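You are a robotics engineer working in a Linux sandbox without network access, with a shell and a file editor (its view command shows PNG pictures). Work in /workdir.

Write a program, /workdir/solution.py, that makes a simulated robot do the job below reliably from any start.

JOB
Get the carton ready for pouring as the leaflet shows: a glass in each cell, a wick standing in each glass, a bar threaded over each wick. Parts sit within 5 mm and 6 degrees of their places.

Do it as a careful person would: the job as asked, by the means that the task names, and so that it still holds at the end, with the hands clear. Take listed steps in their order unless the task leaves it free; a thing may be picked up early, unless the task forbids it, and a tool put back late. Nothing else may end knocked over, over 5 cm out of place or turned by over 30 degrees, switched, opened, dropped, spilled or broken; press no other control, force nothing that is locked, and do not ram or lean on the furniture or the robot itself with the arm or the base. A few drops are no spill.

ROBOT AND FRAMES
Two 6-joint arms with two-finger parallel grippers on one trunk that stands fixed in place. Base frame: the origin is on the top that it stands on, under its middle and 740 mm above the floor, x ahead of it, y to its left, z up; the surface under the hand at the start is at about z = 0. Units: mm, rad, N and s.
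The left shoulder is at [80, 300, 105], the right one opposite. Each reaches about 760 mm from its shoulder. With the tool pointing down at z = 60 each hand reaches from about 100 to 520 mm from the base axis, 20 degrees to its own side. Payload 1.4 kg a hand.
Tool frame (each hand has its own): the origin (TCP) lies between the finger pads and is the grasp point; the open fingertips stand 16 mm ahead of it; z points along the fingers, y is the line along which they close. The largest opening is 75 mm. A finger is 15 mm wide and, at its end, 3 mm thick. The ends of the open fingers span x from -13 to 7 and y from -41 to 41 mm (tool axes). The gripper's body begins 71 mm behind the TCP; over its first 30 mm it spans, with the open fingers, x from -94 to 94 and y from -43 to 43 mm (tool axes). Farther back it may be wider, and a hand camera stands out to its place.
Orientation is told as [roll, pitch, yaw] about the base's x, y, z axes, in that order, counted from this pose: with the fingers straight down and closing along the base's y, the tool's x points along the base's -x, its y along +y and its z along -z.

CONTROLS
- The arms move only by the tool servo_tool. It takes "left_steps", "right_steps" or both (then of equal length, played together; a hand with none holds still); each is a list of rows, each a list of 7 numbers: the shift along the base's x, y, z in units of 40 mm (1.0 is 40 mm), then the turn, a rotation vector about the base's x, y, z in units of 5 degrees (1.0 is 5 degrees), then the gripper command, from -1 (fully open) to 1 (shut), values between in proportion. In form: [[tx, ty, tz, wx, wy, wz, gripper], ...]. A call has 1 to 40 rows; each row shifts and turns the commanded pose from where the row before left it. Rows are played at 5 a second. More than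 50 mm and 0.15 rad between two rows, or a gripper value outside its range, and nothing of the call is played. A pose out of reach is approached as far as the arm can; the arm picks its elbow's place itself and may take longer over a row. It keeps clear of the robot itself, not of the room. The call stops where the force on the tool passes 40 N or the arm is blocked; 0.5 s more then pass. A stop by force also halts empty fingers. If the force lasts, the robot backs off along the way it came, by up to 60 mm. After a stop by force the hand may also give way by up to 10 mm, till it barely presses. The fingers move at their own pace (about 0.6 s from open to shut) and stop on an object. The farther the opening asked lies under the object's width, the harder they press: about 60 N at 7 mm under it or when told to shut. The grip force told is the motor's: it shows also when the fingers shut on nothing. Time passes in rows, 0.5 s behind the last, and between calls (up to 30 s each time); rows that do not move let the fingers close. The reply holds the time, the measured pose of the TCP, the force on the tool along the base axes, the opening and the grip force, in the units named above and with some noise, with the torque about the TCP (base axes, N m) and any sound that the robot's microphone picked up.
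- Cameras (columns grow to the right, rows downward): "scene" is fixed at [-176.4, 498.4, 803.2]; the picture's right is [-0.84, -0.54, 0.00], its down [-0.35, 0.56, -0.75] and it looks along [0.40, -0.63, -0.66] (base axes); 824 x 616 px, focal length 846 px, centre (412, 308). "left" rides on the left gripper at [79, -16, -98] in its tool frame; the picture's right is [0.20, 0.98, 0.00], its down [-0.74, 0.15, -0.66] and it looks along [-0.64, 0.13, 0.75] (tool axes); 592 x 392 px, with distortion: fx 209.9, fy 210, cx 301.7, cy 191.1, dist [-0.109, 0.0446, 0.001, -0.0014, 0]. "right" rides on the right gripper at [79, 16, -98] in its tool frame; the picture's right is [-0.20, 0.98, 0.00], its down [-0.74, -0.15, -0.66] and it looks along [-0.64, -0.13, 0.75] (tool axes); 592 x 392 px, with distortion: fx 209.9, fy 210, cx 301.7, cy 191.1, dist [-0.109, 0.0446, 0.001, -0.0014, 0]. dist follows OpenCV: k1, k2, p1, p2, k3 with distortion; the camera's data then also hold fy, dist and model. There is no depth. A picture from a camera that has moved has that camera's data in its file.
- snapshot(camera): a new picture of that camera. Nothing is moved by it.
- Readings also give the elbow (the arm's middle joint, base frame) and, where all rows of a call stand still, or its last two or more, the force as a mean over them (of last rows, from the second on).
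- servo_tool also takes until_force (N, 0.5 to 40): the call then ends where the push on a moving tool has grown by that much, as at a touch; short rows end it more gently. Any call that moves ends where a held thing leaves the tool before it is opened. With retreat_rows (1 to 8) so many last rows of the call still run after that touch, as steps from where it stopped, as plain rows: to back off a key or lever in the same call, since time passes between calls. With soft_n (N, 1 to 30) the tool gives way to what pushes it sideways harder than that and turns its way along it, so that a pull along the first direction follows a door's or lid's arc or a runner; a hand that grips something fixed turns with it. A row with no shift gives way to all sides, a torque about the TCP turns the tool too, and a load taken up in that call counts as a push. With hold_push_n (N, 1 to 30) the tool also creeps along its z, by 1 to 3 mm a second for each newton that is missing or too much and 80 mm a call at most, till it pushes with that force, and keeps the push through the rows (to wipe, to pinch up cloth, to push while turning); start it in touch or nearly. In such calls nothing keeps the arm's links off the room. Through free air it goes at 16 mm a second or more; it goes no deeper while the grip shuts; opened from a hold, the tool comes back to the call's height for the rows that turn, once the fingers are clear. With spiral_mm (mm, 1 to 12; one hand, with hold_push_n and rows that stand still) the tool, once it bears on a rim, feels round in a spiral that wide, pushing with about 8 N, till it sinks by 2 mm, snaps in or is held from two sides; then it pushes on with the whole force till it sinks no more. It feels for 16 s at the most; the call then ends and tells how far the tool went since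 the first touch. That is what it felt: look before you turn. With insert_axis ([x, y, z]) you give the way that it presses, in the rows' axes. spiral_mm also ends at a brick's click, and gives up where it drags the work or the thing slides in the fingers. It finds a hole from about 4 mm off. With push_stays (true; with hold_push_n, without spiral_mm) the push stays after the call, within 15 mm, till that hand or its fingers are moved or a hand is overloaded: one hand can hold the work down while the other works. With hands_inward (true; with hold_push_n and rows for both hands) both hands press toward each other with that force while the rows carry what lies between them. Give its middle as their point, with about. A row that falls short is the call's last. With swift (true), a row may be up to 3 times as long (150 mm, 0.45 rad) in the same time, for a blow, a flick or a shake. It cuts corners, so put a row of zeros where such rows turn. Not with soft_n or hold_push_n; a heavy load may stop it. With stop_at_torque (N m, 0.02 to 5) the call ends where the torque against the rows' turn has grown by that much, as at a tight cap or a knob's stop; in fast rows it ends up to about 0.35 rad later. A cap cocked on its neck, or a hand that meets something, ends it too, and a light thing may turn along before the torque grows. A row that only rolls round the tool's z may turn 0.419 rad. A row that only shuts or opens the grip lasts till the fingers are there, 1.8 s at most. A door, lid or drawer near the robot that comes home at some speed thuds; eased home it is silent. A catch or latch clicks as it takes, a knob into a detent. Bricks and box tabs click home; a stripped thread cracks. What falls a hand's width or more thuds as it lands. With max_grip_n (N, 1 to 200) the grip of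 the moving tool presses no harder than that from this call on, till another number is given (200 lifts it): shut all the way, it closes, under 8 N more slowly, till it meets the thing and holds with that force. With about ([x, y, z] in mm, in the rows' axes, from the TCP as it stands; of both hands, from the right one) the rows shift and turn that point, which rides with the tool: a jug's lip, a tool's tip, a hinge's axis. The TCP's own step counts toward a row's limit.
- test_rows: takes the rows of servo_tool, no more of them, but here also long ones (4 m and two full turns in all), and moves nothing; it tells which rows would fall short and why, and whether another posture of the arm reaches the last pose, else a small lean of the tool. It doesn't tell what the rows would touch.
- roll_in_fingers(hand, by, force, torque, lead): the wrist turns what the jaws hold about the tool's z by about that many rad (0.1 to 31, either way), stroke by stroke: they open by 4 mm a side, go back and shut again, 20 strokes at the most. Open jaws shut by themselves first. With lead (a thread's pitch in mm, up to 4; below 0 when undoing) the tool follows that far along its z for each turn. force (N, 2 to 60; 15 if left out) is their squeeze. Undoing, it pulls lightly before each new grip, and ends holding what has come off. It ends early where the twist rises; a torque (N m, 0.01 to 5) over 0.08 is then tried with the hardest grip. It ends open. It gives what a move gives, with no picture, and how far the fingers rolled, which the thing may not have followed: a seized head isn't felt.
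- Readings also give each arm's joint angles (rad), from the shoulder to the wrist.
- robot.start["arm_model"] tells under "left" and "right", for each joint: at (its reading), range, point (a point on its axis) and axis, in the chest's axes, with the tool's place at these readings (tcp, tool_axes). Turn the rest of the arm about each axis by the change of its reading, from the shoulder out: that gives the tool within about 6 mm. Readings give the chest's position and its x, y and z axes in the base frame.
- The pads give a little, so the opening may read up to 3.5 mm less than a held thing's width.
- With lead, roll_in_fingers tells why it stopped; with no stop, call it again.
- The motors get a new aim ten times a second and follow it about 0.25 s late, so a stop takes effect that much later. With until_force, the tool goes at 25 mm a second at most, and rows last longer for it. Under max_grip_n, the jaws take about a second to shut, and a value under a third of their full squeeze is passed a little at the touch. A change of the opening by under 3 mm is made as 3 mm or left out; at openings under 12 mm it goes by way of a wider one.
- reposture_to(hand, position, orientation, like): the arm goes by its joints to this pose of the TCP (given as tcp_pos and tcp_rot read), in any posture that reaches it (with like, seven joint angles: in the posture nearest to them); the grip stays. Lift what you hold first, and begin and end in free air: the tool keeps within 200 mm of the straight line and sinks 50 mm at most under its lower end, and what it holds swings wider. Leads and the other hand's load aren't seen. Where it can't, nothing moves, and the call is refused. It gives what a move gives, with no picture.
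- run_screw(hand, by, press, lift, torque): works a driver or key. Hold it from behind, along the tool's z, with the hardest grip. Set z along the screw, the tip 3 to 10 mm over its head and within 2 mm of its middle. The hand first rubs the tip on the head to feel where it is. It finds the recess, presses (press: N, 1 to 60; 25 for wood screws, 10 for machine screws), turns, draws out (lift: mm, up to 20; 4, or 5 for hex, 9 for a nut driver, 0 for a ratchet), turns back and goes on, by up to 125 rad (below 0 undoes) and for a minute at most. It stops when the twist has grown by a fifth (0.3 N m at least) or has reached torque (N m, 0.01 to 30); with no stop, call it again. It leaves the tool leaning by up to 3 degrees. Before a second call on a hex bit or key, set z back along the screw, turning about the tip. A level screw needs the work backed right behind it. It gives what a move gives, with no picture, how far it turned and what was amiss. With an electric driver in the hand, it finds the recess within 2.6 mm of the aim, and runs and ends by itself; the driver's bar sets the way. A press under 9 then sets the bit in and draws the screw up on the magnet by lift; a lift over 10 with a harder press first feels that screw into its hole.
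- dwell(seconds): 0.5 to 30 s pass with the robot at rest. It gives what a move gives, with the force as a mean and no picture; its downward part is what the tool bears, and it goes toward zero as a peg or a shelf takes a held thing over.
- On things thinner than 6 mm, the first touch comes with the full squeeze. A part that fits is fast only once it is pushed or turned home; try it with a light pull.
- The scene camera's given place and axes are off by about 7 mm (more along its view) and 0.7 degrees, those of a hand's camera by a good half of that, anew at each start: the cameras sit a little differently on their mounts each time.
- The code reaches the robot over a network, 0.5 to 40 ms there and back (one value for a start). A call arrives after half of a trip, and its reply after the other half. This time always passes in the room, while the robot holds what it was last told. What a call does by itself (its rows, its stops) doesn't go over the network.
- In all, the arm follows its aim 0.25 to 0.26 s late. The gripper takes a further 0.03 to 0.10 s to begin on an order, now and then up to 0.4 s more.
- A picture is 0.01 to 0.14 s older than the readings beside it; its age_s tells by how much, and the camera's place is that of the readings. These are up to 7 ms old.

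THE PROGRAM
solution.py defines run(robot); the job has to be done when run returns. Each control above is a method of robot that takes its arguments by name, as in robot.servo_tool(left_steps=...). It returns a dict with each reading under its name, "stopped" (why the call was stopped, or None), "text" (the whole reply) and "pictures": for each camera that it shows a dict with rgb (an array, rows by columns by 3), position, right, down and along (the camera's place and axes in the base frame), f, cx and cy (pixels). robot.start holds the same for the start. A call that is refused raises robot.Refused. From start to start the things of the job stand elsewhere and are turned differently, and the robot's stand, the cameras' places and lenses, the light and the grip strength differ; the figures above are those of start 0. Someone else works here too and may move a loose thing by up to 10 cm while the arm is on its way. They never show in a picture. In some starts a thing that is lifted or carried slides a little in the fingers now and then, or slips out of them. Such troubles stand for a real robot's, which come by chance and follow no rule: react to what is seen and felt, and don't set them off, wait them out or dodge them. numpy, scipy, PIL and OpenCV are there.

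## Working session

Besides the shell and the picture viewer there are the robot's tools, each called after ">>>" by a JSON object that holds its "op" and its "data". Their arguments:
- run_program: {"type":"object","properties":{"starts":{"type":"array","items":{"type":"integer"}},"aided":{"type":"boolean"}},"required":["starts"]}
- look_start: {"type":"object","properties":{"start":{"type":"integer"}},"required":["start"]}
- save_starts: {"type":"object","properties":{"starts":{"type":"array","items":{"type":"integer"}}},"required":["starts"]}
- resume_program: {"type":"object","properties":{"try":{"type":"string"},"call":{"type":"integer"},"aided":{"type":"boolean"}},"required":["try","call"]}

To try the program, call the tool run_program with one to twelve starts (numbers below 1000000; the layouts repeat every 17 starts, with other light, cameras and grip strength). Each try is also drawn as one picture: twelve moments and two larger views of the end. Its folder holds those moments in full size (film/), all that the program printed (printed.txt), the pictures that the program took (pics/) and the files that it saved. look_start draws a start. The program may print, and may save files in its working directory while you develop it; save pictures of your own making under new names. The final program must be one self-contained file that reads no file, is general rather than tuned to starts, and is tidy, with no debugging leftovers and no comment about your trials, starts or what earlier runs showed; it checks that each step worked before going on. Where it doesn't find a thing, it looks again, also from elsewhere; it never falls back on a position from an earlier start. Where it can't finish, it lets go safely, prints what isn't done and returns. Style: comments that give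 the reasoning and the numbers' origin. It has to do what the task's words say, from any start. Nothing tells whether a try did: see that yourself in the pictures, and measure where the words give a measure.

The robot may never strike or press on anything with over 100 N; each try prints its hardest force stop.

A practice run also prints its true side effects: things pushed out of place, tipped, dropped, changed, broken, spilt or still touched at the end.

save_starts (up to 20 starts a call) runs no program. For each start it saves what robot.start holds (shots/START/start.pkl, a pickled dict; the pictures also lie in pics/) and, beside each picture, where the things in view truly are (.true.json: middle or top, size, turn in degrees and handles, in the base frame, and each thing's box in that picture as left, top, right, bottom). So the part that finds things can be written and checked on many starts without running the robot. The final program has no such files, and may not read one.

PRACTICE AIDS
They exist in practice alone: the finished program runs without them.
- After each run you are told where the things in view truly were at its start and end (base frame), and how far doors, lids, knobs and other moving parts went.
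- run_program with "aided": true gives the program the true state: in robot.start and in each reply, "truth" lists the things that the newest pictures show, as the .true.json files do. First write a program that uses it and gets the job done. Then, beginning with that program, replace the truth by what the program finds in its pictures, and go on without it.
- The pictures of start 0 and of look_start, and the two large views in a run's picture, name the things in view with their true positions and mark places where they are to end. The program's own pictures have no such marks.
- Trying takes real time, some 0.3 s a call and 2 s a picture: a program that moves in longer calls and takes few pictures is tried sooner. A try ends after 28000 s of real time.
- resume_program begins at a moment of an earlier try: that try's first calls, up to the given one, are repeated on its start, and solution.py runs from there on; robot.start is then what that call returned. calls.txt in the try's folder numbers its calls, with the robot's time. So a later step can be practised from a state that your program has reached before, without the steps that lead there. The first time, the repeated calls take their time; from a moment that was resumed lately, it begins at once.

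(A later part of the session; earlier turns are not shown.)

```bash
cd /workdir && cat src/50_parts.py
```

```text
# ------------------------------------------------------------------------------------------------
# The loose parts.  A part's frame is at its middle, with z along a glass or wick and x along a bar.
# ------------------------------------------------------------------------------------------------

def evidence(views, channel, points):
    """The mean of a channel at these points over the views that show them; near views count more."""
    total = weight = 0
    for view in views:
        pixels = view.project(points)
        counts = view.shows(pixels) * np.minimum(view.detail(points) / 0.7, 1) ** 3
        total, weight = total + counts * view.sample(channel, pixels), weight + counts
    return total / (weight + 0.1)


def ground(points):
    """The height of the board or the table under these points."""
    return BOARD_TOP * (np.abs(points[..., :2]) < BOARD.size[:2]).all(-1)


def headings(count, span=2 * np.pi):
    return turn(np.outer(np.arange(count) * span / count, Z))


def grips_on(spins, heights, tilts, pinches):
    """Frames of the tool in a part's frame, and a cost of each.

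    The fingers close across the part's z axis at these heights, with the given point of the tool
    on that axis.  They point down that axis but for the tilt (degrees, away from the camera).
    The first of the pinches is the best one.
    """
    options = grid(spins, heights, np.radians(tilts), range(len(pinches)))
    tools = (spun(options[:, 0], np.outer(options[:, 1], Z)) @ frame_of(turn(np.outer(-options[:, 2], Y)) @ TOOL_DOWN)
             @ frame_of(place=-np.array(pinches, float)[options[:, 3].astype(int)]))
    return tools, 2 * np.abs(options[:, 2] - 0.1) + 4 * options[:, 3]


class Part:
    """What the kinds of parts have in common.  Each kind gives its shape and looks:

    SHAPE    its solids, as (z of the middle, sizes, cone)
    HULL     points on its outside
    FOOT     the point on which it stands
    TWINS    the turns after which it looks the same
    MARKS    (channel, points, weight): how it looks, for a search; the first points are its core
    RESTS    (turns, height of the middle): how it can lie on a level surface, the right way first
    STEP     the spacing of the search's grid
    APART    how near the middles of two of them can be
    SHARE    how much of its outline has to be found; a wrong place yields up to two thirds of that
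    ROLL     how unsure its turn about its own axis is (the rim of a glass has eight petals)

    its place in a cell:

    SEAT     the height of its foot there
    REACH    how far off along x it still counts as taking up the cell
    LIFT     how far above its seat it is clear of the cell and of what stands in it

    and how it is handled:

    OPENING  the fingers' gap for taking it, and RELEASE that for which there is room in a cell
    GAPS     the least and most that the gap reads while it is held
    FORCE    the grip in N
    SWING    how far it may turn in the fingers, about the tool's axes
    """

    def __init__(self, frame):
        self.frame = frame
        self.spread = self.resting(3, 0.1)          # how well that frame is known
        self.share = self.merit = 0
        self.corrections = 0                        # how often it was set right in its cell
        self.moved = False                          # whether the last look found that it had moved
        self.doubtful = False                       # held so that it cannot be watched into a cell

    def __str__(self):
        return type(self).__name__.lower()

    @property
    def place(self):
        return self.frame[:3, 3]

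    @property
    def upright(self):
        return tilt_of(self.frame) < 0.6

    @property
    def top(self):
        return carried(self.frame, self.HULL)[:, 2].max()

    @property
    def opening(self):
        return self.OPENING if self.cell is None else self.RELEASE

    def spins(self):
        """The turns about a round part's axis at which the fingers can close level."""
        if self.upright:
            return np.arange(24) * np.pi / 12
        return np.arctan2(self.frame[2, 1], self.frame[2, 0]) + np.array([0, np.pi])

    def twin_near(self, frame):
        """The part's frame, turned as near to that one as it can be without a difference to the fingers."""
        twins = self.frame @ frame_of(self.TWINS if self.upright or len(self.RESTS) == 1 else headings(360))
        return twins[np.argmin(length(step_between(frame, twins)[:, 3:]))]

    @property
    def solids(self):
        return [Solid(self.frame @ frame_of(place=z * Z), *shape) for z, *shape in self.SHAPE]

    @classmethod
    def score(cls, views, frames):
        """How much the views look as if such a part had each of these frames; 1 at best."""
        return np.concatenate([
            sum(weight * evidence(views, channel, carried(chunk, points)).mean(-1) for channel, points, weight in cls.MARKS)
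            for chunk in np.array_split(frames, len(frames) // 2000 + 1)])

    @classmethod
    def levels(cls, spots):
        """The height at which a part rests over each of these spots."""
        return np.where((np.abs(spots[:, :2]) < CARTON.size[:2]).all(1), cls.SEAT, ground(spots))

    @classmethod
    def home(cls, cell):
        return np.array([0, cell, cls.SEAT + cls.RESTS[0][1]])

    @property
    def cell(self):
        """The cell (its y) that the part takes up, well placed or not; None if it is elsewhere."""
        cell = min(CELLS, key=lambda y: abs(y - self.place[1]))
        inside = (np.abs(self.place - self.home(cell)) < (self.REACH, 28, 22)).all()
        return cell if inside else None

    @property
    def askew(self):
        return length(turn_vector(self.frame[:3, :3] @ self.TWINS)).min()

    @property
    def fault(self):
        """How far the part is from its place, in multiples of the 5 mm and 6 degrees allowed."""
        if self.cell is None:
            return np.inf
        return max(length(self.place - self.home(self.cell)) / 5, self.askew / np.radians(6))

    @classmethod
    def likely(cls, views, middles, known):
        """Those of these places that look like such a part and are not taken, the most alike first."""
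        core = evidence(views, cls.MARKS[0][0], middles)
        middles = middles[np.argsort(-core)[:(core > 0.4).sum()]]
        for part in known:
            middles = middles[length(middles - part.place) > cls.APART * isinstance(part, cls)]
        return middles

    @classmethod
    def level_frames(cls, views, spots, known):
        """Likely frames of a part that rests on the level surface at one of these spots."""
        return np.concatenate([
            frame_of(turns, cls.likely(views, spots + np.outer(cls.levels(spots) + height, Z), known)[:2000, None]).reshape(-1, 4, 4)
            for turns, height in cls.RESTS])

    @classmethod
    def propped_frames(cls, views, spots, known):
        """Likely frames of a part that lies any way over these spots, bred from random ones."""
        middles = cls.likely(views, (spots + np.arange(4, 110, cls.STEP)[:, None, None] * Z).reshape(-1, 3), known)
        chance, count = np.random.default_rng(0), min(60000, 20 * len(middles))
        frames = frame_of(turn(chance.normal(size=(count, 3)) * 2), middles[(chance.random(count) ** 3 * len(middles)).astype(int)])
        for size in (8, 6, 4, 3, 2):
            frames = frames[np.argsort(-cls.score(views, frames))]
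            # Only the best of each 10 mm cube breeds, so that one false spot does not take over.
            firsts = np.unique(np.round(frames[:, :3, 3] / 10), axis=0, return_index=True)[1]
            parents = np.repeat(frames[np.sort(firsts)[:300]], 50, 0)
            frames = stepped(parents, chance.normal(size=(len(parents), 6)) * chance.random((len(parents), 1))
                             * np.repeat([size, size / 40], 3))
        return frames

    @classmethod
    def search(cls, views, spots, solids, known, count, dropped):
        """Up to `count` parts of this kind besides the known ones; a dropped one may be propped up."""
        found, solids = [], solids + [solid for part in known for solid in part.solids]
        for propped in [False] + [True] * dropped:
            frames = (cls.propped_frames if propped else cls.level_frames)(views, spots, known)
            scores = cls.score(views, frames)
            for _ in range(8 + 4 * count):
                if scores.max(initial=0) < 0.25:
                    break
                part = cls(frames[np.argmax(scores)])
                alike = frames[:, :3, 2] @ part.frame[:3, 2] > 0.8
                scores[alike & (length(frames[:, :3, 3] - part.place) < 3 * cls.STEP)] = 0
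                part.polish(views, part.resting(cls.STEP, 0.15) + propped * spread_of(3, 0.08))
                if (not part.fit(views, part.resting(3, 0.1) + propped * spread_of(3, 0.08), solids)
                        or any(map(part.overlaps, known)) or (propped and not part.borne(views, solids))):
                    continue
                # A free pose can bend to anything, so it has to be clearly the better one.
                part.merit = part.share * cls.score(views, part.frame[None])[0] - 0.1 * propped
                rivals = [other for other in found if part.overlaps(other)]
                if all(part.merit > other.merit for other in rivals):
                    found = [other for other in found if other not in rivals] + [part]
                scores[length(frames[:, :3, 3] - part.place) < cls.APART] = 0
        return sorted((part for part in found if part.merit > 0.45 * cls.SHARE), key=lambda part: -part.merit)[:count]

    def borne(self, views, solids):
        """Whether a free pose is credible: seen from two places, and touching something but not inside it."""
        points = carried(self.frame, np.concatenate([self.HULL, self.MARKS[0][1]]))
        hard = min(solid.distance(points).min() for solid in [TABLE, BOARD] + solids if solid is not CARTON)
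        touch = min(solid.distance(points).min() for solid in [CARTON] + RAILS + STOPS)
        return len(self.best_views(views, solids)) > 1 and hard > -3 and min(hard, touch) < 4

    def overlaps(self, other):
        own, others = (carried(part.frame, part.MARKS[0][1]) for part in (self, other))
        return type(other) is type(self) and (length(own[:, None] - others).min(1) < self.APART / 2 + 2).mean() > 0.3

    def resting(self, shift, spin):
        """The covariance of this part's step if it only slides and turns on what bears it."""
        return spread_of((shift, shift, 0.15), (0.003, 0.003, spin)) + spread_of(0, (0, 0, self.ROLL), self.frame[:3, :3])

    def polish(self, views, spread):
        near = sorted(views, key=lambda view: -view.detail(self.place) * view.shows(view.project(self.place)))
        self.frame = stepped(self.frame, climb(lambda steps: 150 * self.score(near[:5], stepped(self.frame, steps)),
                                               spread, count=200))

    def outline(self, views, solids, frame, reach):
        return [view.measure(edges.placed(frame), reach, solids) for view in views
                for edges in self.edges(carried(inverse(frame), view.eye[None])[0])]

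    def best_views(self, views, solids):
        return sorted((view for view in views if self.shown(view, solids) > 0.3), key=lambda view: -view.detail(self.place))[:6]

    def fit(self, views, spread, solids):
        """Fits the part's outline to those of these views that show it well; tells if it is there."""
        views = self.best_views(views, solids)
        if not views:
            return False
        fit = self.refit(views, solids, spread, (4, 3, 2, 2))
        self.frame, self.spread, self.share = fit.frame, fit.spread + self.resting(0.3, 0.01), fit.share
        return fit.share > self.SHARE and fit.count >= 12

    def refit(self, views, solids, spread, reaches=(2, 2, 2), step=np.zeros(6)):
        return Fit(lambda frame, reach: self.outline(views, solids, frame, reach), self.frame, spread, reaches,
                   stepped(self.frame, step))

    def track(self, views, slack, solids, blur=0.3):
        """Updates the part from these views, and tells if it is there.

        Either it has stayed as it was, or it has moved by a step with the covariance `slack`.  An
        outline easily snaps to the wrong edges, so a move is sought from many starts, and is
        believed only if it explains clearly more.
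        """
        fit, prior, self.moved = self.refit(views, solids, self.spread), self.spread, False
        self.merits = fit.merit, 0
        if fit.merit < 0.75:
            steps = np.random.default_rng(0).multivariate_normal(np.zeros(6), slack, 20, method="eigh")
            best = max((self.refit(views, solids, prior + slack, (6, 4, 2, 2), step) for step in [np.zeros(6), *steps, *-steps]),
                       key=lambda fit: fit.merit)
            self.merits = fit.merit, best.merit
            if best.merit > fit.merit + 0.1:
                fit, prior, self.moved = best, prior + slack, True
        self.share = fit.share
        if fit.share < 0.8 * self.SHARE or fit.count < 10:
            return False
        # Even a perfect fit is off by `blur` mm.  Along a single line of sight only the part's size
        # tells, which is good to 0.7 % of the distance.
        sight = np.concatenate([0.007 * (self.place - views[0].eye), [0, 0, 0]]) / len(views)
        gain = prior @ np.linalg.inv(prior + fit.scatter + spread_of(blur, 0.006) + np.outer(sight, sight))
        self.frame = stepped(self.frame, gain @ step_between(self.frame, fit.unbiased))
        self.spread = prior - gain @ prior
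        return True

    def shown(self, view, solids):
        """What share of the part this view has in plain sight, near enough to tell."""
        points = carried(self.frame, self.MARKS[0][1])
        seen = view.shows(view.project(points)) & (view.detail(points) > 0.44)
        for solid in solids:
            seen &= ~solid.hides(view.eye, points)
        return seen.mean()


def rim_points(angle):
    """The middle of the rim: eight petals, triangulated from some hundred pictures to 0.1 mm."""
    petal = np.abs(np.cos(4 * angle))
    radius = 22.66 + 2.91 * petal
    return np.stack([radius * np.cos(angle), radius * np.sin(angle), 27.5 + 2.8 * petal], -1)


class Glass(Part):
    SHAPE = [(0, (30, 19.7, 26), True, 3), (-27, (3, 19.7, 20.3), True)]
    HULL = np.concatenate([ring(19.7, -30, 8), ring(23, 0, 8), ring(26, 30, 12)])
    ANGLES = (np.arange(48) + 0.5) * np.pi / 24
    RIM = Edges(rim_points(ANGLES), rim_points(ANGLES + 0.01) - rim_points(ANGLES - 0.01), Z, "blue", ridge=True)
    MARKS = [("glass", np.concatenate([ring(14, 24, 6), ring(10, 0, 3), ring(8, -20, 3)]), 0.5),
             ("rim", RIM.points[::2], 0.8)]
    # On its side a glass lies on its wall, which flares by 6 degrees.
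    RESTS = [(headings(3, np.pi / 4), 30), (headings(24) @ turn(np.radians(84) * Y), 21.5)]
    STEP, APART, ROLL, SHARE = 5, 36, 0.3, 0.35
    GAPS, OPENING, RELEASE, FORCE = (40, 56), 75, 64, 25
    REACH = 24
    SWING = (0.04, 0.09, 0.06)
    FOOT, LIFT, SEAT = -30 * Z, 48, CELL_FLOOR
    TWINS = headings(8)

    def edges(self, eye):
        """The rim's bright line; and as that may be faint, the outline of the teal body."""
        near, rim, rise = unit(eye * [1, 1, 0]), self.RIM, unit(eye - 29 * Z)[2]
        # Seen from its foot, through all its length, the glass bends its own outline by up to 6 mm.
        bent = 15 * max(-0.6 - rise, 0)
        # The teal ends 0.6 mm beyond that half of the rim which stands out against the ground.
        outward = np.sign(rise) * unit(np.cross(rim.along, eye - rim.points))
        brim = Edges(rim.points + 0.6 * outward, rim.along, -outward, "teal", soft=0.6 + bent)
        edges = [brim.only(np.sign(rise) * rim.points @ near < -5)] + [rim] * int(rise > 0.1)
        if rise < 0.65:
            # It fades out just inside the bulging wall, 2 mm sooner against wood, and 3 mm over the foot.
            waist = 21.2 if ground(self.place) else 19.2
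            side, z = np.cross(Z, near), np.linspace(-22, 22, 8)
            walls = [np.outer(z, Z) + np.outer(waist + 0.14 * z - 0.0012 * z * z, s * side) for s in (-1, 1)]
            parts = [Edges(wall, np.gradient(wall, axis=0), -wall, "teal", soft=2.5 + bent) for wall in walls]
            angles = np.linspace(-0.8, 0.8, 5)
            outward = np.sign(eye[2] + 27) * (np.outer(np.cos(angles), near) + np.outer(np.sin(angles), side))
            edges.append(Edges.join(parts + [Edges(16 * outward - 27 * Z, np.cross(Z, outward), Z)]))
        return edges

    def grips(self, slants):
        if self.upright:
            return grips_on(self.spins(), [21], [-15, -5, 5, 15, 25], [(-3, 0, 0)])
        return grips_on(self.spins(), [12, 19], slants, [(-3, 0, 0), (-3, 0, 4)])


class Wick(Part):
    SHAPE = [(-44, (2, 10, 10), True), (0, (46, 1.5, 1.5), True)]
    HULL = np.concatenate([ring(10, -46, 8), np.outer(np.linspace(-30, 46, 8), Z)])
    ROD = np.outer(np.linspace(-36, 43, 12), Z)
    MARKS = [("wick", ROD, 0.8), ("paper", ring(6, -45, 4), 0.2),
             ("wick", np.concatenate([ring(8, z, 4) for z in (-15, 10, 35)]), -0.4)]
    # On its side a wick rests on the edge of its tab and on its tip.
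    RESTS = [(headings(1), 46), (headings(90) @ turn(np.radians(95.5) * Y), 5.7)]
    STEP, APART, ROLL, SHARE = 2.5, 12, 0, 0.62
    GAPS, OPENING, RELEASE, FORCE = (0.6, 4), 36, 26, 12
    REACH = 24
    SWING = (0.01, 0.09, 0.01)
    FOOT, LIFT, SEAT = -46 * Z, 70, CELL_FLOOR + 7
    TWINS = headings(24)

    @property
    def askew(self):
        return tilt_of(self.frame)

    def edges(self, eye):
        side, tab = unit(np.cross(Z, eye) + 1e-9), ring(1, 0, 28)
        flanks = [Edges.line(s * side - 36 * Z, s * side + 46 * Z, -s * side, 5, channel="pale")
                  for s in (-1, 1)]
        tip = Edges(np.outer([-0.2, -0.1, 0.1, 0.2], side) + 46.4 * Z, side, -Z, "pale")
        return [Edges.join(flanks + [tip, Edges(9.75 * tab - 45.05 * Z, np.cross(Z, tab), -tab, "pale")])]

    def grips(self, slants):
        if self.upright:
            return grips_on(self.spins(), [35], [-5, 5, 15, 25], [(-2, 0, 6)])
        return grips_on(self.spins(), [-20, -5, 10], slants, [(2, 0, 12), (0, 0, 13.5)])


class Bar(Part):
    SHAPE = [(0, (45, 12, 3), False)]
    HULL = grid(np.linspace(-45, 45, 7), [-12, 12], [-3, 3])
    MARKS = [("bar", grid([-38, -24, -10, 10, 24, 38], [-8, 8], [3]), 1),
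             ("bar", np.concatenate([grid([-40, -15, 0, 15, 40], [-18, 18], [3]), grid([-51, 51], [-6, 6], [3])]), -0.8)]
    RESTS = [(headings(18, np.pi), 3)]
    STEP, APART, ROLL, SHARE = 4, 20, 0, 0.64
    GAPS, OPENING, RELEASE, FORCE = (20, 27), 46, 31, 18
    REACH = 45
    SWING = (0.02, 0.09, 0.02)
    FOOT, LIFT, SEAT = -3 * Z, 55, CELL_FLOOR + 60
    TWINS = headings(2)
    CORNERS = [(45, -6.5), (45, 6.5), (39.5, 12), (-39.5, 12), (-45, 6.5), (-45, -6.5), (-39.5, -12), (39.5, -12)]
    TOP = Edges.loop(np.column_stack([CORNERS, [3] * 8]), 1, 2.5, trim=1.5, channel="colour")
    HOLE = Edges(ring(3.9, 3, 16), np.cross(Z, ring(1, 0, 16)), ring(1, 0, 16), "light")

    @classmethod
    def levels(cls, spots):
        between = (np.abs(spots[:, 0]) < 114) & (np.abs(spots[:, 1] + 295) < 30)
        return np.where(between, RAIL_TOP, super().levels(spots))

    def edges(self, eye):
        # Where the side faces the camera, the top's bright face ends at a 0.6 mm bevel.
        facing = ((self.TOP.points - eye) * self.TOP.high).sum(1) / abs(eye[2])
        inset = 0.6 * np.clip(0.3 + facing / 0.4, 0, 1) * (facing > -0.02)
        top = Edges(self.TOP.points + inset[:, None] * self.TOP.high, self.TOP.along, self.TOP.high, "colour")
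        # The hole's far wall is as bright as the top.
        lower = Edges(self.TOP.points + 0.3 * self.TOP.high - 5.6 * Z, self.TOP.along, self.TOP.high, "colour")
        return [Edges.join([top, lower.only(facing > 0.3)]), self.HOLE.only(self.HOLE.high @ unit(eye * [1, 1, 0]) > -0.1)]

    def grips(self, slants):
        return grips_on([0, np.pi], [0], [-5, 5, 15, 25], [(-1, 0, 7.5), (0, 0, 13.5)])


KINDS = (Glass, Wick, Bar)


def find_leaflet(views):
    """The leaflet as a solid: a 420 x 297 mm sheet that leans back by 27 degrees, behind the carton."""
    lean = frame_of(turn(np.radians(27) * Y))
    inside, outside = (np.concatenate([grid([0], [-210 - out, 210 + out], np.linspace(15, 120, 8)),
                                       grid([0], np.linspace(-200, 200, 12), [2 - out])]) for out in (-5, 5))

    def score(frames):
        return sum(sign * evidence(views, "paper", carried(frames @ lean, points)).mean(-1)
                   for sign, points in ((1, inside), (-1, outside)))

    spots = grid(np.arange(150, 280, 4), np.arange(-120, 121, 4), [0])
    frame = frame_of(place=spots[np.argmax(score(frame_of(place=spots)))])
    frame = stepped(frame, climb(lambda steps: 200 * score(stepped(frame, steps)), spread_of((4, 4, 0.01), (1e-4, 1e-4, 0.04))))
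    return Solid(frame @ lean @ frame_of(place=(60, 0, 110)), (63, 212, 190))
```

```bash
cd /workdir && cat src/60_room.py
```

```text
# ------------------------------------------------------------------------------------------------
# The room: what stands where, and how to move and look about in it
# ------------------------------------------------------------------------------------------------

TRAVEL_MARGIN = 15.0        # the tool strays up to 8 mm from a path at travelling pace
REACH_MARGIN = 0.04         # rad that each joint keeps from its ends, for the friction's lead
WORK_AREA = (-260, -450), (300, 560)


class Room:
    def __init__(self, robot):
        self.robot = robot
        self.scene, base = find_board(robot.start["pictures"]["scene"])
        self.arms = [Arm(robot, side, base) for side in ("left", "right")]
        self.parts = []
        self.chance = np.random.default_rng(0)
        # Until the hands have looked: wherever the leaflet may stand, and a layer higher than the wicks.
        self.leaflet = Solid(frame_of(turn(np.radians(27) * Y), (235, 0, 60)), (63, 290, 230))
        self.unseen = [Solid.between((-600, -900, 0), (600, 900, 125))]

    def blinds(self, but=None):
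        """What hides things from the cameras."""
        return [CARTON] + [solid for part in self.parts if part is not but for solid in part.solids]

    def obstacles(self, arm, but=(), alone=False):
        other, = (each for each in self.arms if each is not arm)
        trunk = [Solid(arm.linkage.base @ frame_of(place=half * Z), (half, radius, radius), True)
                 for half, radius in ((50, 54), (350, 32))]
        parts = [solid for part in self.parts if part not in (*but, arm.held) for solid in part.solids]
        return ([TABLE, BOARD, CARTON, self.leaflet, arm.column] + WALLS + trunk + STOPS + RAILS + parts
                + self.unseen + ([other.column] if alone else other.solids))

    @staticmethod
    def clearance(arm, joints, gap, solids, load=None):
        """How far the arm stays from the solids at these readings; load: points in the tool's frame."""
        centres, radii = arm.body(joints, gap)
        if load is not None:
            centres = np.concatenate([centres, carried(arm.linkage.true_chain(joints)[0], load)], -2)
            radii = np.concatenate([radii, np.zeros(load.shape[-2])])
        return np.min([(solid.distance(centres) - radii).min(-1) for solid in solids], 0)

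    def travel(self, arm, goal):
        """Takes the arm to these readings by the cheapest of some hundred ways that is clear.

        A way rises by the shoulder, crosses by a point in between, and comes down again.  With a
        load it is kept low and beside other things, in case the load should fall.
        """
        solids, ends = self.obstacles(arm), np.array([arm.joints, goal])
        load = carried(arm.hold, arm.held.HULL) if arm.held else None
        tools, points, axes = arm.linkage.true_chain(ends)
        rise = arm.linkage.effects(points, axes, tools[:, :3, 3])[:, 2, 1]
        chance, count = np.random.default_rng(0), 400
        lifts = np.maximum(chance.uniform(60, 300, (count, 1)) - tools[:, 2, 3], 0) * (chance.random((count, 2)) < 0.8)
        upper = ends + (lifts / rise)[..., None] * np.eye(6)[1]
        stray = chance.normal(size=(count, 6)) * [0.2, 0.25, 0.3, 0.2, 0, 0] * chance.random((count, 1)) ** 2 * 2
        share = chance.uniform(0.2, 0.8, (count, 1))
        between = share * upper[:, 0] + (1 - share) * upper[:, 1] + stray
        knots = np.stack([0 * between + ends[0], upper[:, 0], between, upper[:, 1], 0 * between + ends[1]], 1)
        knots[0] = np.linspace(*ends, 5)
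        knots[:, 1:-1] = np.clip(knots[:, 1:-1], *(arm.linkage.limits + [[REACH_MARGIN], [-REACH_MARGIN]]))

        def points_of(ways, each):
            shares = np.arange(1, each + 1)[:, None] / each
            dense = ways[..., :-1, None, :] + shares * np.diff(ways, axis=-2)[..., None, :]
            dense = np.concatenate([ways[..., :1, :], dense.reshape(ways.shape[:-2] + (-1, 6))], -2)
            frames = arm.linkage.true_chain(dense)[0]
            steps = np.maximum(length(np.diff(frames[..., :3, 3], axis=-2)), 100 * length(np.diff(dense, axis=-2)))
            return dense, frames, steps

        _, frames, steps = points_of(knots, 4)
        price = np.ones(steps.shape)
        if arm.held:
            middles = (frames[:, 1:] @ arm.hold)[..., :3, 3]
            below = np.min([solid.distance(middles * [1, 1, 0] + 28 * Z) for solid in self.blinds(arm.held)], 0)
            price += middles[..., 2] / 100 + 3 * np.exp(-np.maximum(below, 0) / 25)
        at_ends = self.clearance(arm, ends, arm.gap, solids, load)
        ways = knots[np.argsort((price * steps).sum(1))]
        for (margin, slope, pace), way in itertools.product(((TRAVEL_MARGIN, 0.2, 28), (7, 0.03, 10)), ways):
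            for each in (4, 24):
                dense, _, steps = points_of(way, each)
                gone = np.concatenate([[0], np.cumsum(steps)])
                # The ends may be tighter than the margin; the way has to get clear of them soon.
                needed = np.minimum(at_ends[0] + slope * gone, at_ends[1] + slope * (gone[-1] - gone)) - 1.5
                if (self.clearance(arm, dense, arm.gap, solids, load) < np.minimum(needed, margin)).any():
                    break
            else:
                return arm.follow(way[1:], 0.7 * pace if arm.held else pace)
        raise Trouble(f"there is no clear way for the {arm.side} arm")

    def park(self, arm):
        """Draws the hand back and up, to its own side."""
        outward = 1 if arm.side == "left" else -1
        tool = (arm.linkage.base @ spun(0.35 * outward, arm.linkage.points[0] * [1, 1, 0])
                @ frame_of(turn(-0.6 * Y) @ TOOL_DOWN, (250, 0, 210)))
        joints = arm.linkage.solve(tool)[0]
        if np.abs(joints - arm.joints).max() > 0.1:
            self.travel(arm, joints)

    def make_room_for(self, arm):
        for other in self.arms:
            if other is not arm:
                self.park(other)

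    def look(self, arm):
        view = arm.snapshot()
        if arm.held:
            arm.held.frame = arm.tool @ arm.hold
        arm.locate(view, self.blinds())
        return view

    def overview(self, arm):
        """A new view from the scene camera, with the arms masked but for this one's load."""
        view = View(self.robot.snapshot(camera="scene")["pictures"]["scene"], self.scene.frame)
        arm.cover_hand(view, arm.tool, arm.gap)
        for each in self.arms:
            for solid in each.solids[:-1 if each is arm else None]:
                view.cover(solid.corners, 0)
        view.balance(self.scene.grey)
        locate_camera(view, spread_of(2, 0.002), self.blinds())
        return view

    def viewpoints(self, arm, points, count):
        """Readings from which the hand's camera sees these points best, and how well (0 to 1) it does."""
        options = grid(np.radians(np.arange(-80, 81, 10)), [190, 260, 330, 400], [165], np.radians(np.arange(-100, 101, 40)))
        # A second look is taken from other places than the first.
        options += self.chance.uniform(-1, 1, options.shape) * [0.08, 30, 0, 0.3]
        tools = (arm.linkage.base @ spun(options[:, 0], arm.linkage.points[0] * [1, 1, 0])
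                 @ frame_of(turn(-0.3 * Y), options[:, [1, 0, 2]] * [1, 0, 1]) @ spun(options[:, 3]) @ frame_of(TOOL_DOWN))
        # Beyond the table's part that the job takes up, anything may stand.
        tools = tools[(np.abs(tools[:, 1, 3] - 60) < 480)]
        joints, room = arm.linkage.solve(tools)
        joints, tools = joints[room > REACH_MARGIN], tools[room > REACH_MARGIN]
        clear = self.clearance(arm, joints, WIDEST, self.obstacles(arm)) > TRAVEL_MARGIN
        joints, cameras = joints[clear], tools[clear] @ arm.linkage.mount
        local = carried(inverse(cameras), points)
        worth = arm.lens.shows(arm.lens.pixels(local), 15) * np.minimum(240 / length(local), 1) ** 2
        for solid in self.blinds() + [self.leaflet]:
            if solid.distance(points).min() > 0:
                worth *= [1 - 0.8 * solid.hides(camera[:3, 3], points) for camera in cameras]
        # A view counts only if enough of the board's edges are in it to locate it.
        edges = carried(inverse(cameras), BOLD_EDGES.points)
        worth *= np.minimum((arm.lens.shows(arm.lens.pixels(edges)) & (length(edges) < 450)).sum(1) / 120, 1)[:, None]
        wanted, chosen = np.ones(len(points)), []
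        while len(chosen) < count and worth.any():
            best = np.argmax(worth @ wanted)
            chosen.append(joints[best])
            wanted *= 1 - 0.75 * worth[best]
            # Views from near one place tell the same.
            worth *= np.minimum(length(cameras[:, :3, 3] - cameras[best, :3, 3]) / 110, 1)[:, None]
        return chosen, 1 - wanted.mean()

    def tour(self, arm, stops):
        """Looks from each of these readings, going to the nearest one next."""
        self.make_room_for(arm)
        arm.open_to(WIDEST)
        views = []
        while stops:
            self.travel(arm, stops.pop(np.argmin([length((stop - arm.joints) * [2, 1, 1, 1, 1, 0.6]) for stop in stops])))
            views.append(self.look(arm))
        return views

    def survey(self):
        """Each hand looks over its side of the table; that also calibrates the arms."""
        spots = grid(np.arange(-220, 261, 30), np.arange(-400, 501, 30), [30])
        spots = spots[self.leaflet.distance(spots) > 0]
        views = []
        for arm in self.arms:
            near = spots[(length(spots - arm.shoulder) < 500) & (length(spots - arm.shoulder) > 130)]
            for _ in range(3):
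                own = self.tour(arm, self.viewpoints(arm, near, 8)[0])
                if own and arm.calibrate(own, self.blinds()):
                    break
            else:
                raise Trouble(f"the {arm.side} hand's pictures do not agree with the board")
            views += [view for view in own if view.located]
        return views + [self.overview(arm)]

    def look_over(self, points, count):
        """Views of these points, by the hand that can see them best."""
        arm, (stops, _) = max(((arm, self.viewpoints(arm, points, count)) for arm in self.arms if not arm.held),
                              key=lambda option: option[1][1])
        return self.tour(arm, stops) + [self.overview(arm)]

    def take_stock(self, middle, radius):
        """Looks round a place, measures the parts in sight anew, and seeks those that are missing."""
        spots = middle * [1, 1, 0] + grid(*[np.linspace(-1, 1, 7) * each for each in radius], [45])
        views = self.look_over(spots[self.leaflet.distance(spots) > 0], 4)
        for part in list(self.parts):
            blinds = self.blinds(part)
            # At 0.65 px a mm the hand's camera is 320 mm away.
            near = [view for view in part.best_views(views, blinds) if view.detail(part.place) > 0.65]
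            if len(near) >= 2:
                part.spread = part.spread + part.resting(0.5, 0.02) + spread_of(0.3, 0.01)
                if not part.track(near, part.resting(3, 0.1) + (part.cell is not None) * spread_of(2, 0.08), blinds):
                    print("The", part, "at", part.place.round(), "is gone.")
                    self.parts.remove(part)
        self.seek(views, middle[:2] - 170, middle[:2] + 170, dropped=True)
        if len(self.parts) < 12:
            self.seek(views + self.survey(), *WORK_AREA)

    def seek(self, views, low, high, dropped=False):
        """Adds those of the missing parts that these views show between two corners."""
        self.unseen = []
        for kind in KINDS:
            missing = 4 - sum(isinstance(part, kind) for part in self.parts)
            if missing:
                spots = grid(np.arange(low[0], high[0], kind.STEP), np.arange(low[1], high[1], kind.STEP), [0])
                spots = spots[self.leaflet.distance(spots + 20 * Z) > 0]
                found = kind.search(views, spots, [CARTON, self.leaflet], self.parts, missing, dropped)
                print("Found", [(str(part), part.place.round(1).tolist(), round(float(tilt_of(part.frame)), 2), round(float(part.merit), 2)) for part in found])
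                self.parts += found
```

```bash
cd /workdir && cat src/70_job.py
```

```text
# ------------------------------------------------------------------------------------------------
# The job
# ------------------------------------------------------------------------------------------------

# Angles (degrees) between the fingers and the axis of a part that lies on its side.  Beyond the
# righting ones the hand would meet the board, either in taking the part or in standing it up.
RIGHTING_SLANTS = [-50, -42, -35, 40, 50, 60]
EASY_SLANTS = [-42, 50]
ALL_SLANTS = [sign * slant for sign in (-1, 1) for slant in range(60, 131, 10)]


class Job(Room):
    def __init__(self, robot):
        super().__init__(robot)
        self.busy = None        # the arm at work and its part, till that is seen where it was put

    # Planning

    def rate(self, arm, tools, lifts, pivots, gap, solids):
        """The cost of working at each of these tool frames: infinite if the arm cannot, or not safely."""
        costs = np.full(len(tools), np.inf)
        low, room = arm.linkage.solve(tools)
        able = np.flatnonzero(room > REACH_MARGIN)
        if len(able):
            high, room_above = arm.linkage.solve(arm.raised(tools, lifts, pivots)[able], low[able])
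            room = np.minimum(room[able], room_above)
            ground_room = self.clearance(arm, low[able], gap, solids[:2])
            clear = np.min([self.clearance(arm, joints, gap, solids[2:])
                            for joints in (low[able], (low[able] + high) / 2, high)], 0)
            costs[able] = np.where((room > REACH_MARGIN) & (clear > 1.5) & (ground_room > 0.3),
                                   4 * np.exp(-room / 0.12) + 12 * np.exp(-clear / 4) + np.abs(low[able, 4] - np.pi / 2), np.inf)
        return costs

    @staticmethod
    def hover_height(part, tools):
        """How far above these frames the fingertips are 15 mm clear of the part's top."""
        return part.top + 15 + FINGER_Z[-1] - tools[..., 2, 3]

    def in_the_way(self, arm, part, in_cell, alone=False):
        """The obstacles at work on a part.  Under a bar the fingertips dip into the glass, with 5 mm to spare."""
        spared = [other for other in self.parts if in_cell and isinstance(part, Bar) and isinstance(other, Glass)]
        return self.obstacles(arm, [part] + [other for other in spared if other.cell is not None], alone)

    def cell_goals(self, part, cell):
        """The frames for a part in a cell: amid the cell's middle and what is already there."""
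        below = [other for other in self.parts if other.cell == cell and KINDS.index(type(other)) < KINDS.index(type(part))]
        place = np.mean([part.home(cell)] + [other.place for other in below], 0)
        for wick in (other for other in below if isinstance(other, Wick)):
            # A bar's hole clears the wick by 2.8 mm; half of that is kept.
            aside = (place - wick.place) * [1, 1, 0]
            place = wick.place + unit(aside) * min(length(aside), 1.4)
        return frame_of(part.TWINS, [*place[:2], part.home(cell)[2]])

    def spare_goals(self, part, pose, height):
        """Frames on free spots of the board, with this rotation but any heading, and their prices.

        Those are cheapest from which the arm that is nearest the carton works well.
        """
        shoulder = min((arm.shoulder for arm in self.arms), key=length)
        spots = grid(np.arange(-105, 106, 35), np.arange(-330, 331, 30), [BOARD_TOP + height])
        free = np.min([solid.distance(spots) for solid in self.blinds(part) + RAILS + [self.leaflet]], 0)
        prices = 6 * np.exp(-free / 30) + np.abs(length(spots - shoulder) - 330) / 60 + length(spots - part.place) / 100
        prices[free < 20 + length(part.HULL @ pose[:2].T).max()] = np.inf
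        best, turns = np.argsort(prices)[:30], headings(24) @ pose
        return frame_of(turns, spots[best, None]).reshape(-1, 4, 4), np.repeat(prices[best], len(turns))

    def destinations(self, part):
        """Where the part may go, best first: frames, their prices, and the lift to come down from."""
        if part.fault < 2.5 and part.corrections and not self.unwanted(part) and not part.doubtful:
            goals = self.cell_goals(part, part.cell)
            yield goals[[np.argmin(length(step_between(part.frame, goals)[:, 3:]))]], np.zeros(1), 0
        below = KINDS[:KINDS.index(type(part))]
        free = [cell for cell in CELLS
                if [type(other) for other in self.stack(cell) if other is not part] == list(below)]
        if free and self.next_kind(part) is type(part) and part.upright and not part.doubtful:
            goals = np.concatenate([self.cell_goals(part, cell) for cell in free])
            yield goals, np.zeros(len(goals)), part.LIFT
        yield *self.spare_goals(part, np.eye(3), -part.FOOT[2]), 25
        if not part.upright and len(part.RESTS) > 1:
            # No grip that stands it up can be had here, so it is laid, same side up, where one can.
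            (pose, *_), height = part.RESTS[1]
            goals, prices = self.spare_goals(part, pose @ turn((np.pi - part.spins()[0]) * Z), height)
            grips, costs = part.grips(EASY_SLANTS)
            tools = (goals[:, None] @ grips[costs < 4]).reshape(-1, 4, 4)
            costs = [self.rate(arm, tools, 45, tools[:, :3, 3], part.OPENING, self.obstacles(arm, [part], True))
                     for arm in self.arms]
            yield goals, prices + np.min(costs, 0).reshape(len(goals), -1).min(1), 25
        # The last resort is to set it down as it hangs, or just over the board, and see how it settles.
        for drop in (0, 8):
            yield *self.spare_goals(part, part.frame[:3, :3], drop - (part.HULL @ part.frame[2, :3]).min()), 25

    def plan(self, part, goals, prices, lift):
        """The cheapest way to bring the part to one of the goals: cost, arm and grip."""
        goals, prices, best = goals[np.isfinite(prices)], prices[np.isfinite(prices)], (np.inf, None, None)
        if not len(goals):
            return best
        placed = type(part)(goals[0])
        grips, grip_costs = part.grips(RIGHTING_SLANTS if placed.upright else ALL_SLANTS)
        tools = part.frame @ grips
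        for arm in self.arms:
            solids = self.in_the_way(arm, part, part.cell is not None, alone=True)
            costs = grip_costs + self.rate(arm, tools, self.hover_height(part, tools), tools[:, :3, 3], part.opening, solids)
            order = np.argsort(costs)[:np.isfinite(costs).sum()]
            solids = self.in_the_way(arm, part, placed.cell is not None, alone=True)
            # Some thousand pairs of grip and goal are rated at a time, till the rest cannot do better.
            for some in np.array_split(order, len(order) * len(goals) // 3000 + 1):
                if len(some) and costs[some[0]] + prices.min() + 2 < best[0]:
                    ends = (goals[:, None] @ grips[some]).reshape(-1, 4, 4)
                    pivots = np.repeat(carried(goals, part.FOOT[None])[:, 0], len(some), 0)
                    totals = (self.rate(arm, ends, lift, pivots, part.RELEASE, solids).reshape(len(goals), -1)
                              + costs[some] + prices[:, None]).min(0)
                    best = min(best, (totals.min(), arm, grips[some[np.argmin(totals)]]), key=lambda plan: plan[0])
        return best

    # Handling

    def see_held(self, arm):
        """Looks, and measures the held part in the fingers.

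        The views are all alike, so each is weighed against the same earlier knowledge: how the
        part lay when it was gripped, or when it was last seen to have slid.
        """
        # The hand's camera looks along the plane in which things slide, so alone it cannot tell how far.
        views, part = [self.look(arm), self.overview(arm)], arm.held
        tool, blinds = views[0].tool, self.blinds(part)
        if not part.GAPS[0] < arm.gap < part.GAPS[1]:
            raise Trouble(f"the {part} has left the fingers")
        both = np.kron(np.eye(2), tool[:3, :3])
        part.frame, part.spread = tool @ arm.anchor[0], both @ arm.anchor[1] @ both.T
        slide = spread_of((4, 0.7, 4), part.SWING, tool[:3, :3], part.place - tool[:3, 3])
        seen = part.track(views, slide, blinds, 0.15) or part.track(views, 5 * slide, blinds, 0.15)
        arm.hold = inverse(tool) @ part.frame
        if seen and part.moved:
            arm.anchor = arm.hold, both.T @ part.spread @ both
        part.spread = spread_of(0.6, 0.01) + part.spread
        if not seen and not part.doubtful:
            part.doubtful = True
            raise Trouble(f"the {part} is not seen in the fingers")

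    def see_resting(self, arm, part, slack, under=()):
        """Looks, and measures a part that stands free, and those under it."""
        views = [self.look(arm)]
        for each in (part, *under):
            if not each.track(views, slack, self.blinds(each)):
                raise Trouble(f"the {each} is not where it should be")

    def approach(self, arm, part, tool, limits, point=np.zeros(3)):
        """Settles the tool on a frame that the last look has changed, unless the hand would meet something there."""
        joints = np.array([arm.joints, arm.linkage.solve(tool, arm.joints)[0]])
        here, there = self.clearance(arm, joints, arm.gap, self.in_the_way(arm, part, True))
        # The arm's balls are padded, and the fingertips land about 1 mm off in any case.
        if there < min(here, 0) - 1.5:
            raise Trouble(f"there is no room for the hand at the {part}")
        arm.settle(tool, limits, point)

    def pick(self, arm, part, grip, lift):
        self.busy, planned = (arm, part), part.frame
        self.make_room_for(arm)
        arm.open_to(part.opening)
        tool = planned @ grip
        hover = self.hover_height(part, tool)
        self.travel(arm, arm.linkage.solve(arm.raised(tool, hover, tool[:3, 3]))[0])
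        # The fingertips stop 4 mm over the part till they are true, and then go down beside it.
        for above, limits in ((hover - 11, (1.5, 2.5, 0.05)), (0, (1.5, 1, 0.04))):
            self.see_resting(arm, part, part.resting(3, 0.1))
            tool = part.twin_near(planned) @ grip
            self.approach(arm, part, arm.raised(tool, above, tool[:3, 3]), limits)
        self.see_resting(arm, part, part.resting(3, 0.1))
        # Closing, the fingers bring the part to their middle.
        hold = inverse(arm.tool) @ part.frame
        hold[1, 3] = 0
        arm.open_to(0, max_grip_n=part.FORCE)
        if not part.GAPS[0] < arm.gap < part.GAPS[1]:
            raise Trouble(f"the fingers missed the {part}")
        arm.held, arm.hold, arm.anchor = part, hold, (hold, spread_of((0.6, 0.8, 0.5), (0.03, 0.015, 0.04)))
        # With the slanted grip on a lying part, the carton would hide it from the hand's camera.
        part.doubtful = not part.upright
        if part.cell is None:
            arm.glide(arm.raised(arm.tool, 25, carried(arm.tool @ hold, part.FOOT[None])[0]))
        elif lift:
            self.lift_out(arm)
        self.see_held(arm)

    def lift_out(self, arm):
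        """Lifts the held part straight out of its cell, or off its wick, in short watched steps."""
        part = arm.held
        start, foot = part.frame, carried(part.frame, part.FOOT[None])[0]
        rest = part.SEAT + part.LIFT - foot[2]
        for height in np.linspace(0, rest, max(int(rest / 15) + 2, 0))[1:]:
            self.steer(arm, arm.raised(start, height, foot), (1.5, 3, 0.05), 1)

    def steer(self, arm, target, limits, tries=3):
        """Brings the held part to a frame, till a picture shows its foot within the limits; tells if one did."""
        for attempt in range(tries + 1):
            self.see_held(arm)
            tool, foot = target @ inverse(arm.hold), carried(arm.hold, arm.held.FOOT[None])[0]
            close = arm.miss(tool, limits, foot)[1] < 1.3
            if close or attempt == tries:
                return close
            self.approach(arm, arm.held, tool, limits, foot)

    def put(self, arm):
        part = arm.held
        for goals, prices, lift in self.destinations(part):
            tools, feet = goals @ inverse(arm.hold), carried(goals, part.FOOT[None])[:, 0]
            in_cell = type(part)(goals[0]).cell is not None
            costs = self.rate(arm, tools, lift, feet, part.RELEASE, self.in_the_way(arm, part, in_cell)) + prices
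            if np.isfinite(costs.min()):
                break
        else:
            raise Trouble(f"the {part} cannot be put down as it is held")
        best = np.argmin(costs)
        goal, foot = goals[best], feet[best]
        print(part, "to", goal[:3, 3].round(1), "cost", costs[best].round(1))
        if lift:
            if length(part.place[:2] - np.clip(part.place[:2], -CARTON.size[:2], CARTON.size[:2])) == 0:
                self.lift_out(arm)
            self.travel(arm, arm.linkage.solve(arm.raised(tools[best], lift, foot))[0])
            self.see_held(arm)
            tool = (goal @ inverse(arm.hold))[None]
            if part.moved and np.isinf(self.rate(arm, tool, lift, foot[None], part.RELEASE, self.in_the_way(arm, part, in_cell))):
                raise Trouble(f"the {part} has slid too far to go there")
            if in_cell and isinstance(part, Bar):
                self.thread(arm, goal, foot)
            else:
                self.steer(arm, arm.raised(goal, lift - 8, foot), (2, 3, 0.05), 2)
        self.land(arm, goal, foot)
        arm.open_to(part.RELEASE)
        arm.held = None
        part.frame = stepped(goal, step_between(goal, part.frame) * [1, 1, 0, 0, 0, 1])
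        part.spread, part.doubtful = part.resting(1, 0.03), False
        self.withdraw(arm)
        # A bar is threaded if its wick still stands, and so sticks out of the hole.
        under = self.stack(part.cell)[1:2] if in_cell and isinstance(part, Bar) else []
        self.see_resting(arm, part, part.resting(2, 0.1) + spread_of(1, 0.05), under)
        self.busy = None

    def thread(self, arm, goal, foot):
        """Sets the hole of the held bar 5 mm over the wick's tip, and lowers it till the tip is through."""
        wick = self.stack(Bar(goal).cell)[1]
        tip = carried(wick.frame, -wick.FOOT[None])[0]
        over = shifted(arm.raised(goal, tip[2] + 5 - foot[2], foot), (tip - foot) * [1, 1, 0])
        if not self.steer(arm, over, (0.5, 2, 0.04), 6) and not self.steer(arm, over, (1, 2.5, 0.06), 3):
            raise Trouble("the bar's hole does not come to rest over the wick")
        arm.lower(tip[2] - 10, carried(arm.hold, Bar.FOOT[None])[0])
        self.steer(arm, arm.raised(goal, tip[2] - 10 - foot[2], foot), (1.5, 4, 0.06), 1)
        arm.lower(foot[2] + 12, carried(arm.hold, Bar.FOOT[None])[0])

    def land(self, arm, goal, foot):
        """Sets the held part true 2.5 mm over its goal, where nothing drags on it, and then down."""
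        part = arm.held
        # Going down, the shoulder's arc draws the foot in a little.
        way = foot - arm.shoulder
        over = shifted(arm.raised(goal, 2.5, foot), -2.5 * way[2] * way * [1, 1, 0] / (way[:2] @ way[:2]))
        for _ in range(3):
            self.steer(arm, over, (0.8, 1.2, 0.025))
            arm.lower(foot[2] - 0.3, carried(arm.hold, part.FOOT[None])[0])
            if self.steer(arm, goal, (1.2, 1.2, 0.035), 0):
                return

    def withdraw(self, arm, least=0):
        """Lifts the fingers 15 mm clear of whatever is between or beside them, and of the given height."""
        tool = arm.tool
        tops = [part.top for part in self.parts if length((part.place - tool[:3, 3])[:2]) < 45]
        height = max([least] + tops) + 15 + FINGER_Z[-1] - tool[2, 3]
        if height > 3:
            arm.glide(arm.raised(tool, height, tool[:3, 3]))

    # The order of work

    def stack(self, cell):
        """The parts in a cell, from the bottom up."""
        return sorted((part for part in self.parts if part.cell == cell), key=lambda part: (KINDS.index(type(part)), part.place[2]))

    def unwanted(self, part):
        """Whether a part in a cell has to come out: it is not the next in its stack, or lies on one that must."""
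        stack = self.stack(part.cell)
        below = stack[:stack.index(part)]
        return ([type(other) for other in below] != list(KINDS[:KINDS.index(type(part))])
                or any(other.fault > 0.9 for other in below))

    def settled(self, kind, cell, but=None):
        """Whether a part of this kind is well placed in the cell."""
        return any(isinstance(part, kind) and part is not but and part.fault < 0.9 and not self.unwanted(part)
                   for part in self.stack(cell))

    def next_kind(self, held=None):
        """The first kind that is not yet in every cell."""
        return next((kind for kind in KINDS if not all(self.settled(kind, cell, held) for cell in CELLS)), None)

    def next_parts(self):
        """The parts of which one is to be moved next, nearest first."""
        for cell in CELLS:
            for part in self.stack(cell)[-1:]:
                if self.unwanted(part) or part.fault > (0.55 if part.corrections < 2 else 0.9):
                    part.corrections += 1
                    return [part]
        shoulder = min((arm.shoulder for arm in self.arms), key=length)
        loose = [part for part in self.parts if type(part) is self.next_kind() and part.cell is None]
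        return sorted(loose, key=lambda part: length(part.place - shoulder))

    def take_next(self, parts):
        for part in parts:
            for goals, prices, lift in self.destinations(part):
                cost, arm, grip = self.plan(part, goals, prices, lift)
                if np.isfinite(cost):
                    print(part, part.place.round(1), arm.side, round(cost, 1), "fault", round(part.fault, 2))
                    return self.pick(arm, part, grip, lift and part.LIFT)
        raise Trouble(f"no arm can take the {parts[0]}")

    def recover(self):
        """Finds out how things stand after a step has failed."""
        arm, part = self.busy
        if arm.held:
            arm.play_rows([arm.joints + arm.lead.mean(0)] * 3)
            if part.GAPS[0] < arm.gap < part.GAPS[1]:
                return self.see_held(arm)
            arm.held = None
            part.frame = arm.tool @ arm.hold
        self.busy = None
        self.parts.remove(part)
        # Till the part is found again, it may stand anywhere near.
        self.unseen = [Solid(frame_of(place=part.place * [1, 1, 0]), (110, 130, 130), True)]
        arm.open_to(max(part.RELEASE, arm.gap))
        self.withdraw(arm, 115)
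        self.take_stock(part.place, (90, 90))

    def work(self):
        """Takes one step after the other till the job is done, or till too many have failed."""
        views = self.survey()
        self.leaflet = find_leaflet(views)
        self.seek(views, *WORK_AREA)
        checked, troubles, shaken = Glass, 0, False
        # Without a hitch it takes 27 steps.
        for _ in range(120):
            try:
                if shaken and self.busy:
                    self.recover()
                elif self.busy:
                    self.put(self.busy[0])
                elif self.next_kind() is not checked:
                    # One kind is seen to be right in every cell before the next is begun.
                    self.take_stock(np.zeros(3), (15, 93))
                    print("Stock:", [(str(p), p.place.round(1).tolist()) for p in self.parts if p.cell is not None])
                    checked = self.next_kind()
                elif parts := self.next_parts():
                    self.take_next(parts)
                elif checked is None:
                    return
                else:
                    troubles += 4
                    self.seek(self.survey(), *WORK_AREA, dropped=False)
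                shaken = False
            except Trouble as trouble:
                print("Trouble:", trouble)
                troubles, shaken = troubles + (1 if self.busy else 4), True
            if troubles > 30:
                raise Trouble("too many steps have failed")

    def finish(self):
        """Lets go of what is still held, takes the hands away, and tells what is left undone."""
        for arm in self.arms:
            if arm.held:
                with contextlib.suppress(Trouble):
                    self.put(arm)
            if arm.held:
                # It is lowered till it touches something, so that it does not fall.
                height = carried(arm.tool @ arm.hold, arm.held.HULL)[:, 2].min()
                with contextlib.suppress(Trouble):
                    arm.send([[0, 0, -max(height, 0) / 40 / 30, 0, 0, 0, arm.grip]] * 30, until_force=8)
                with contextlib.suppress(Trouble):
                    arm.held = None
                    arm.open_to(arm.gap + 14)
        for arm in self.arms:
            with contextlib.suppress(Trouble):
                self.withdraw(arm)
                self.park(arm)
        for number, cell in enumerate(CELLS, 1):
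            lacking = [kind.__name__.lower() for kind in KINDS if not self.settled(kind, cell)]
            if lacking:
                print(f"Not done: cell {number} from the rack has no well placed {', '.join(lacking)}.")


def run(robot):
    job = None
    try:
        job = Job(robot)
        job.work()
    except Trouble as trouble:
        print("Giving up:", trouble)
    if job:
        job.finish()
    else:
        print("Not done: nothing has been moved.")
```

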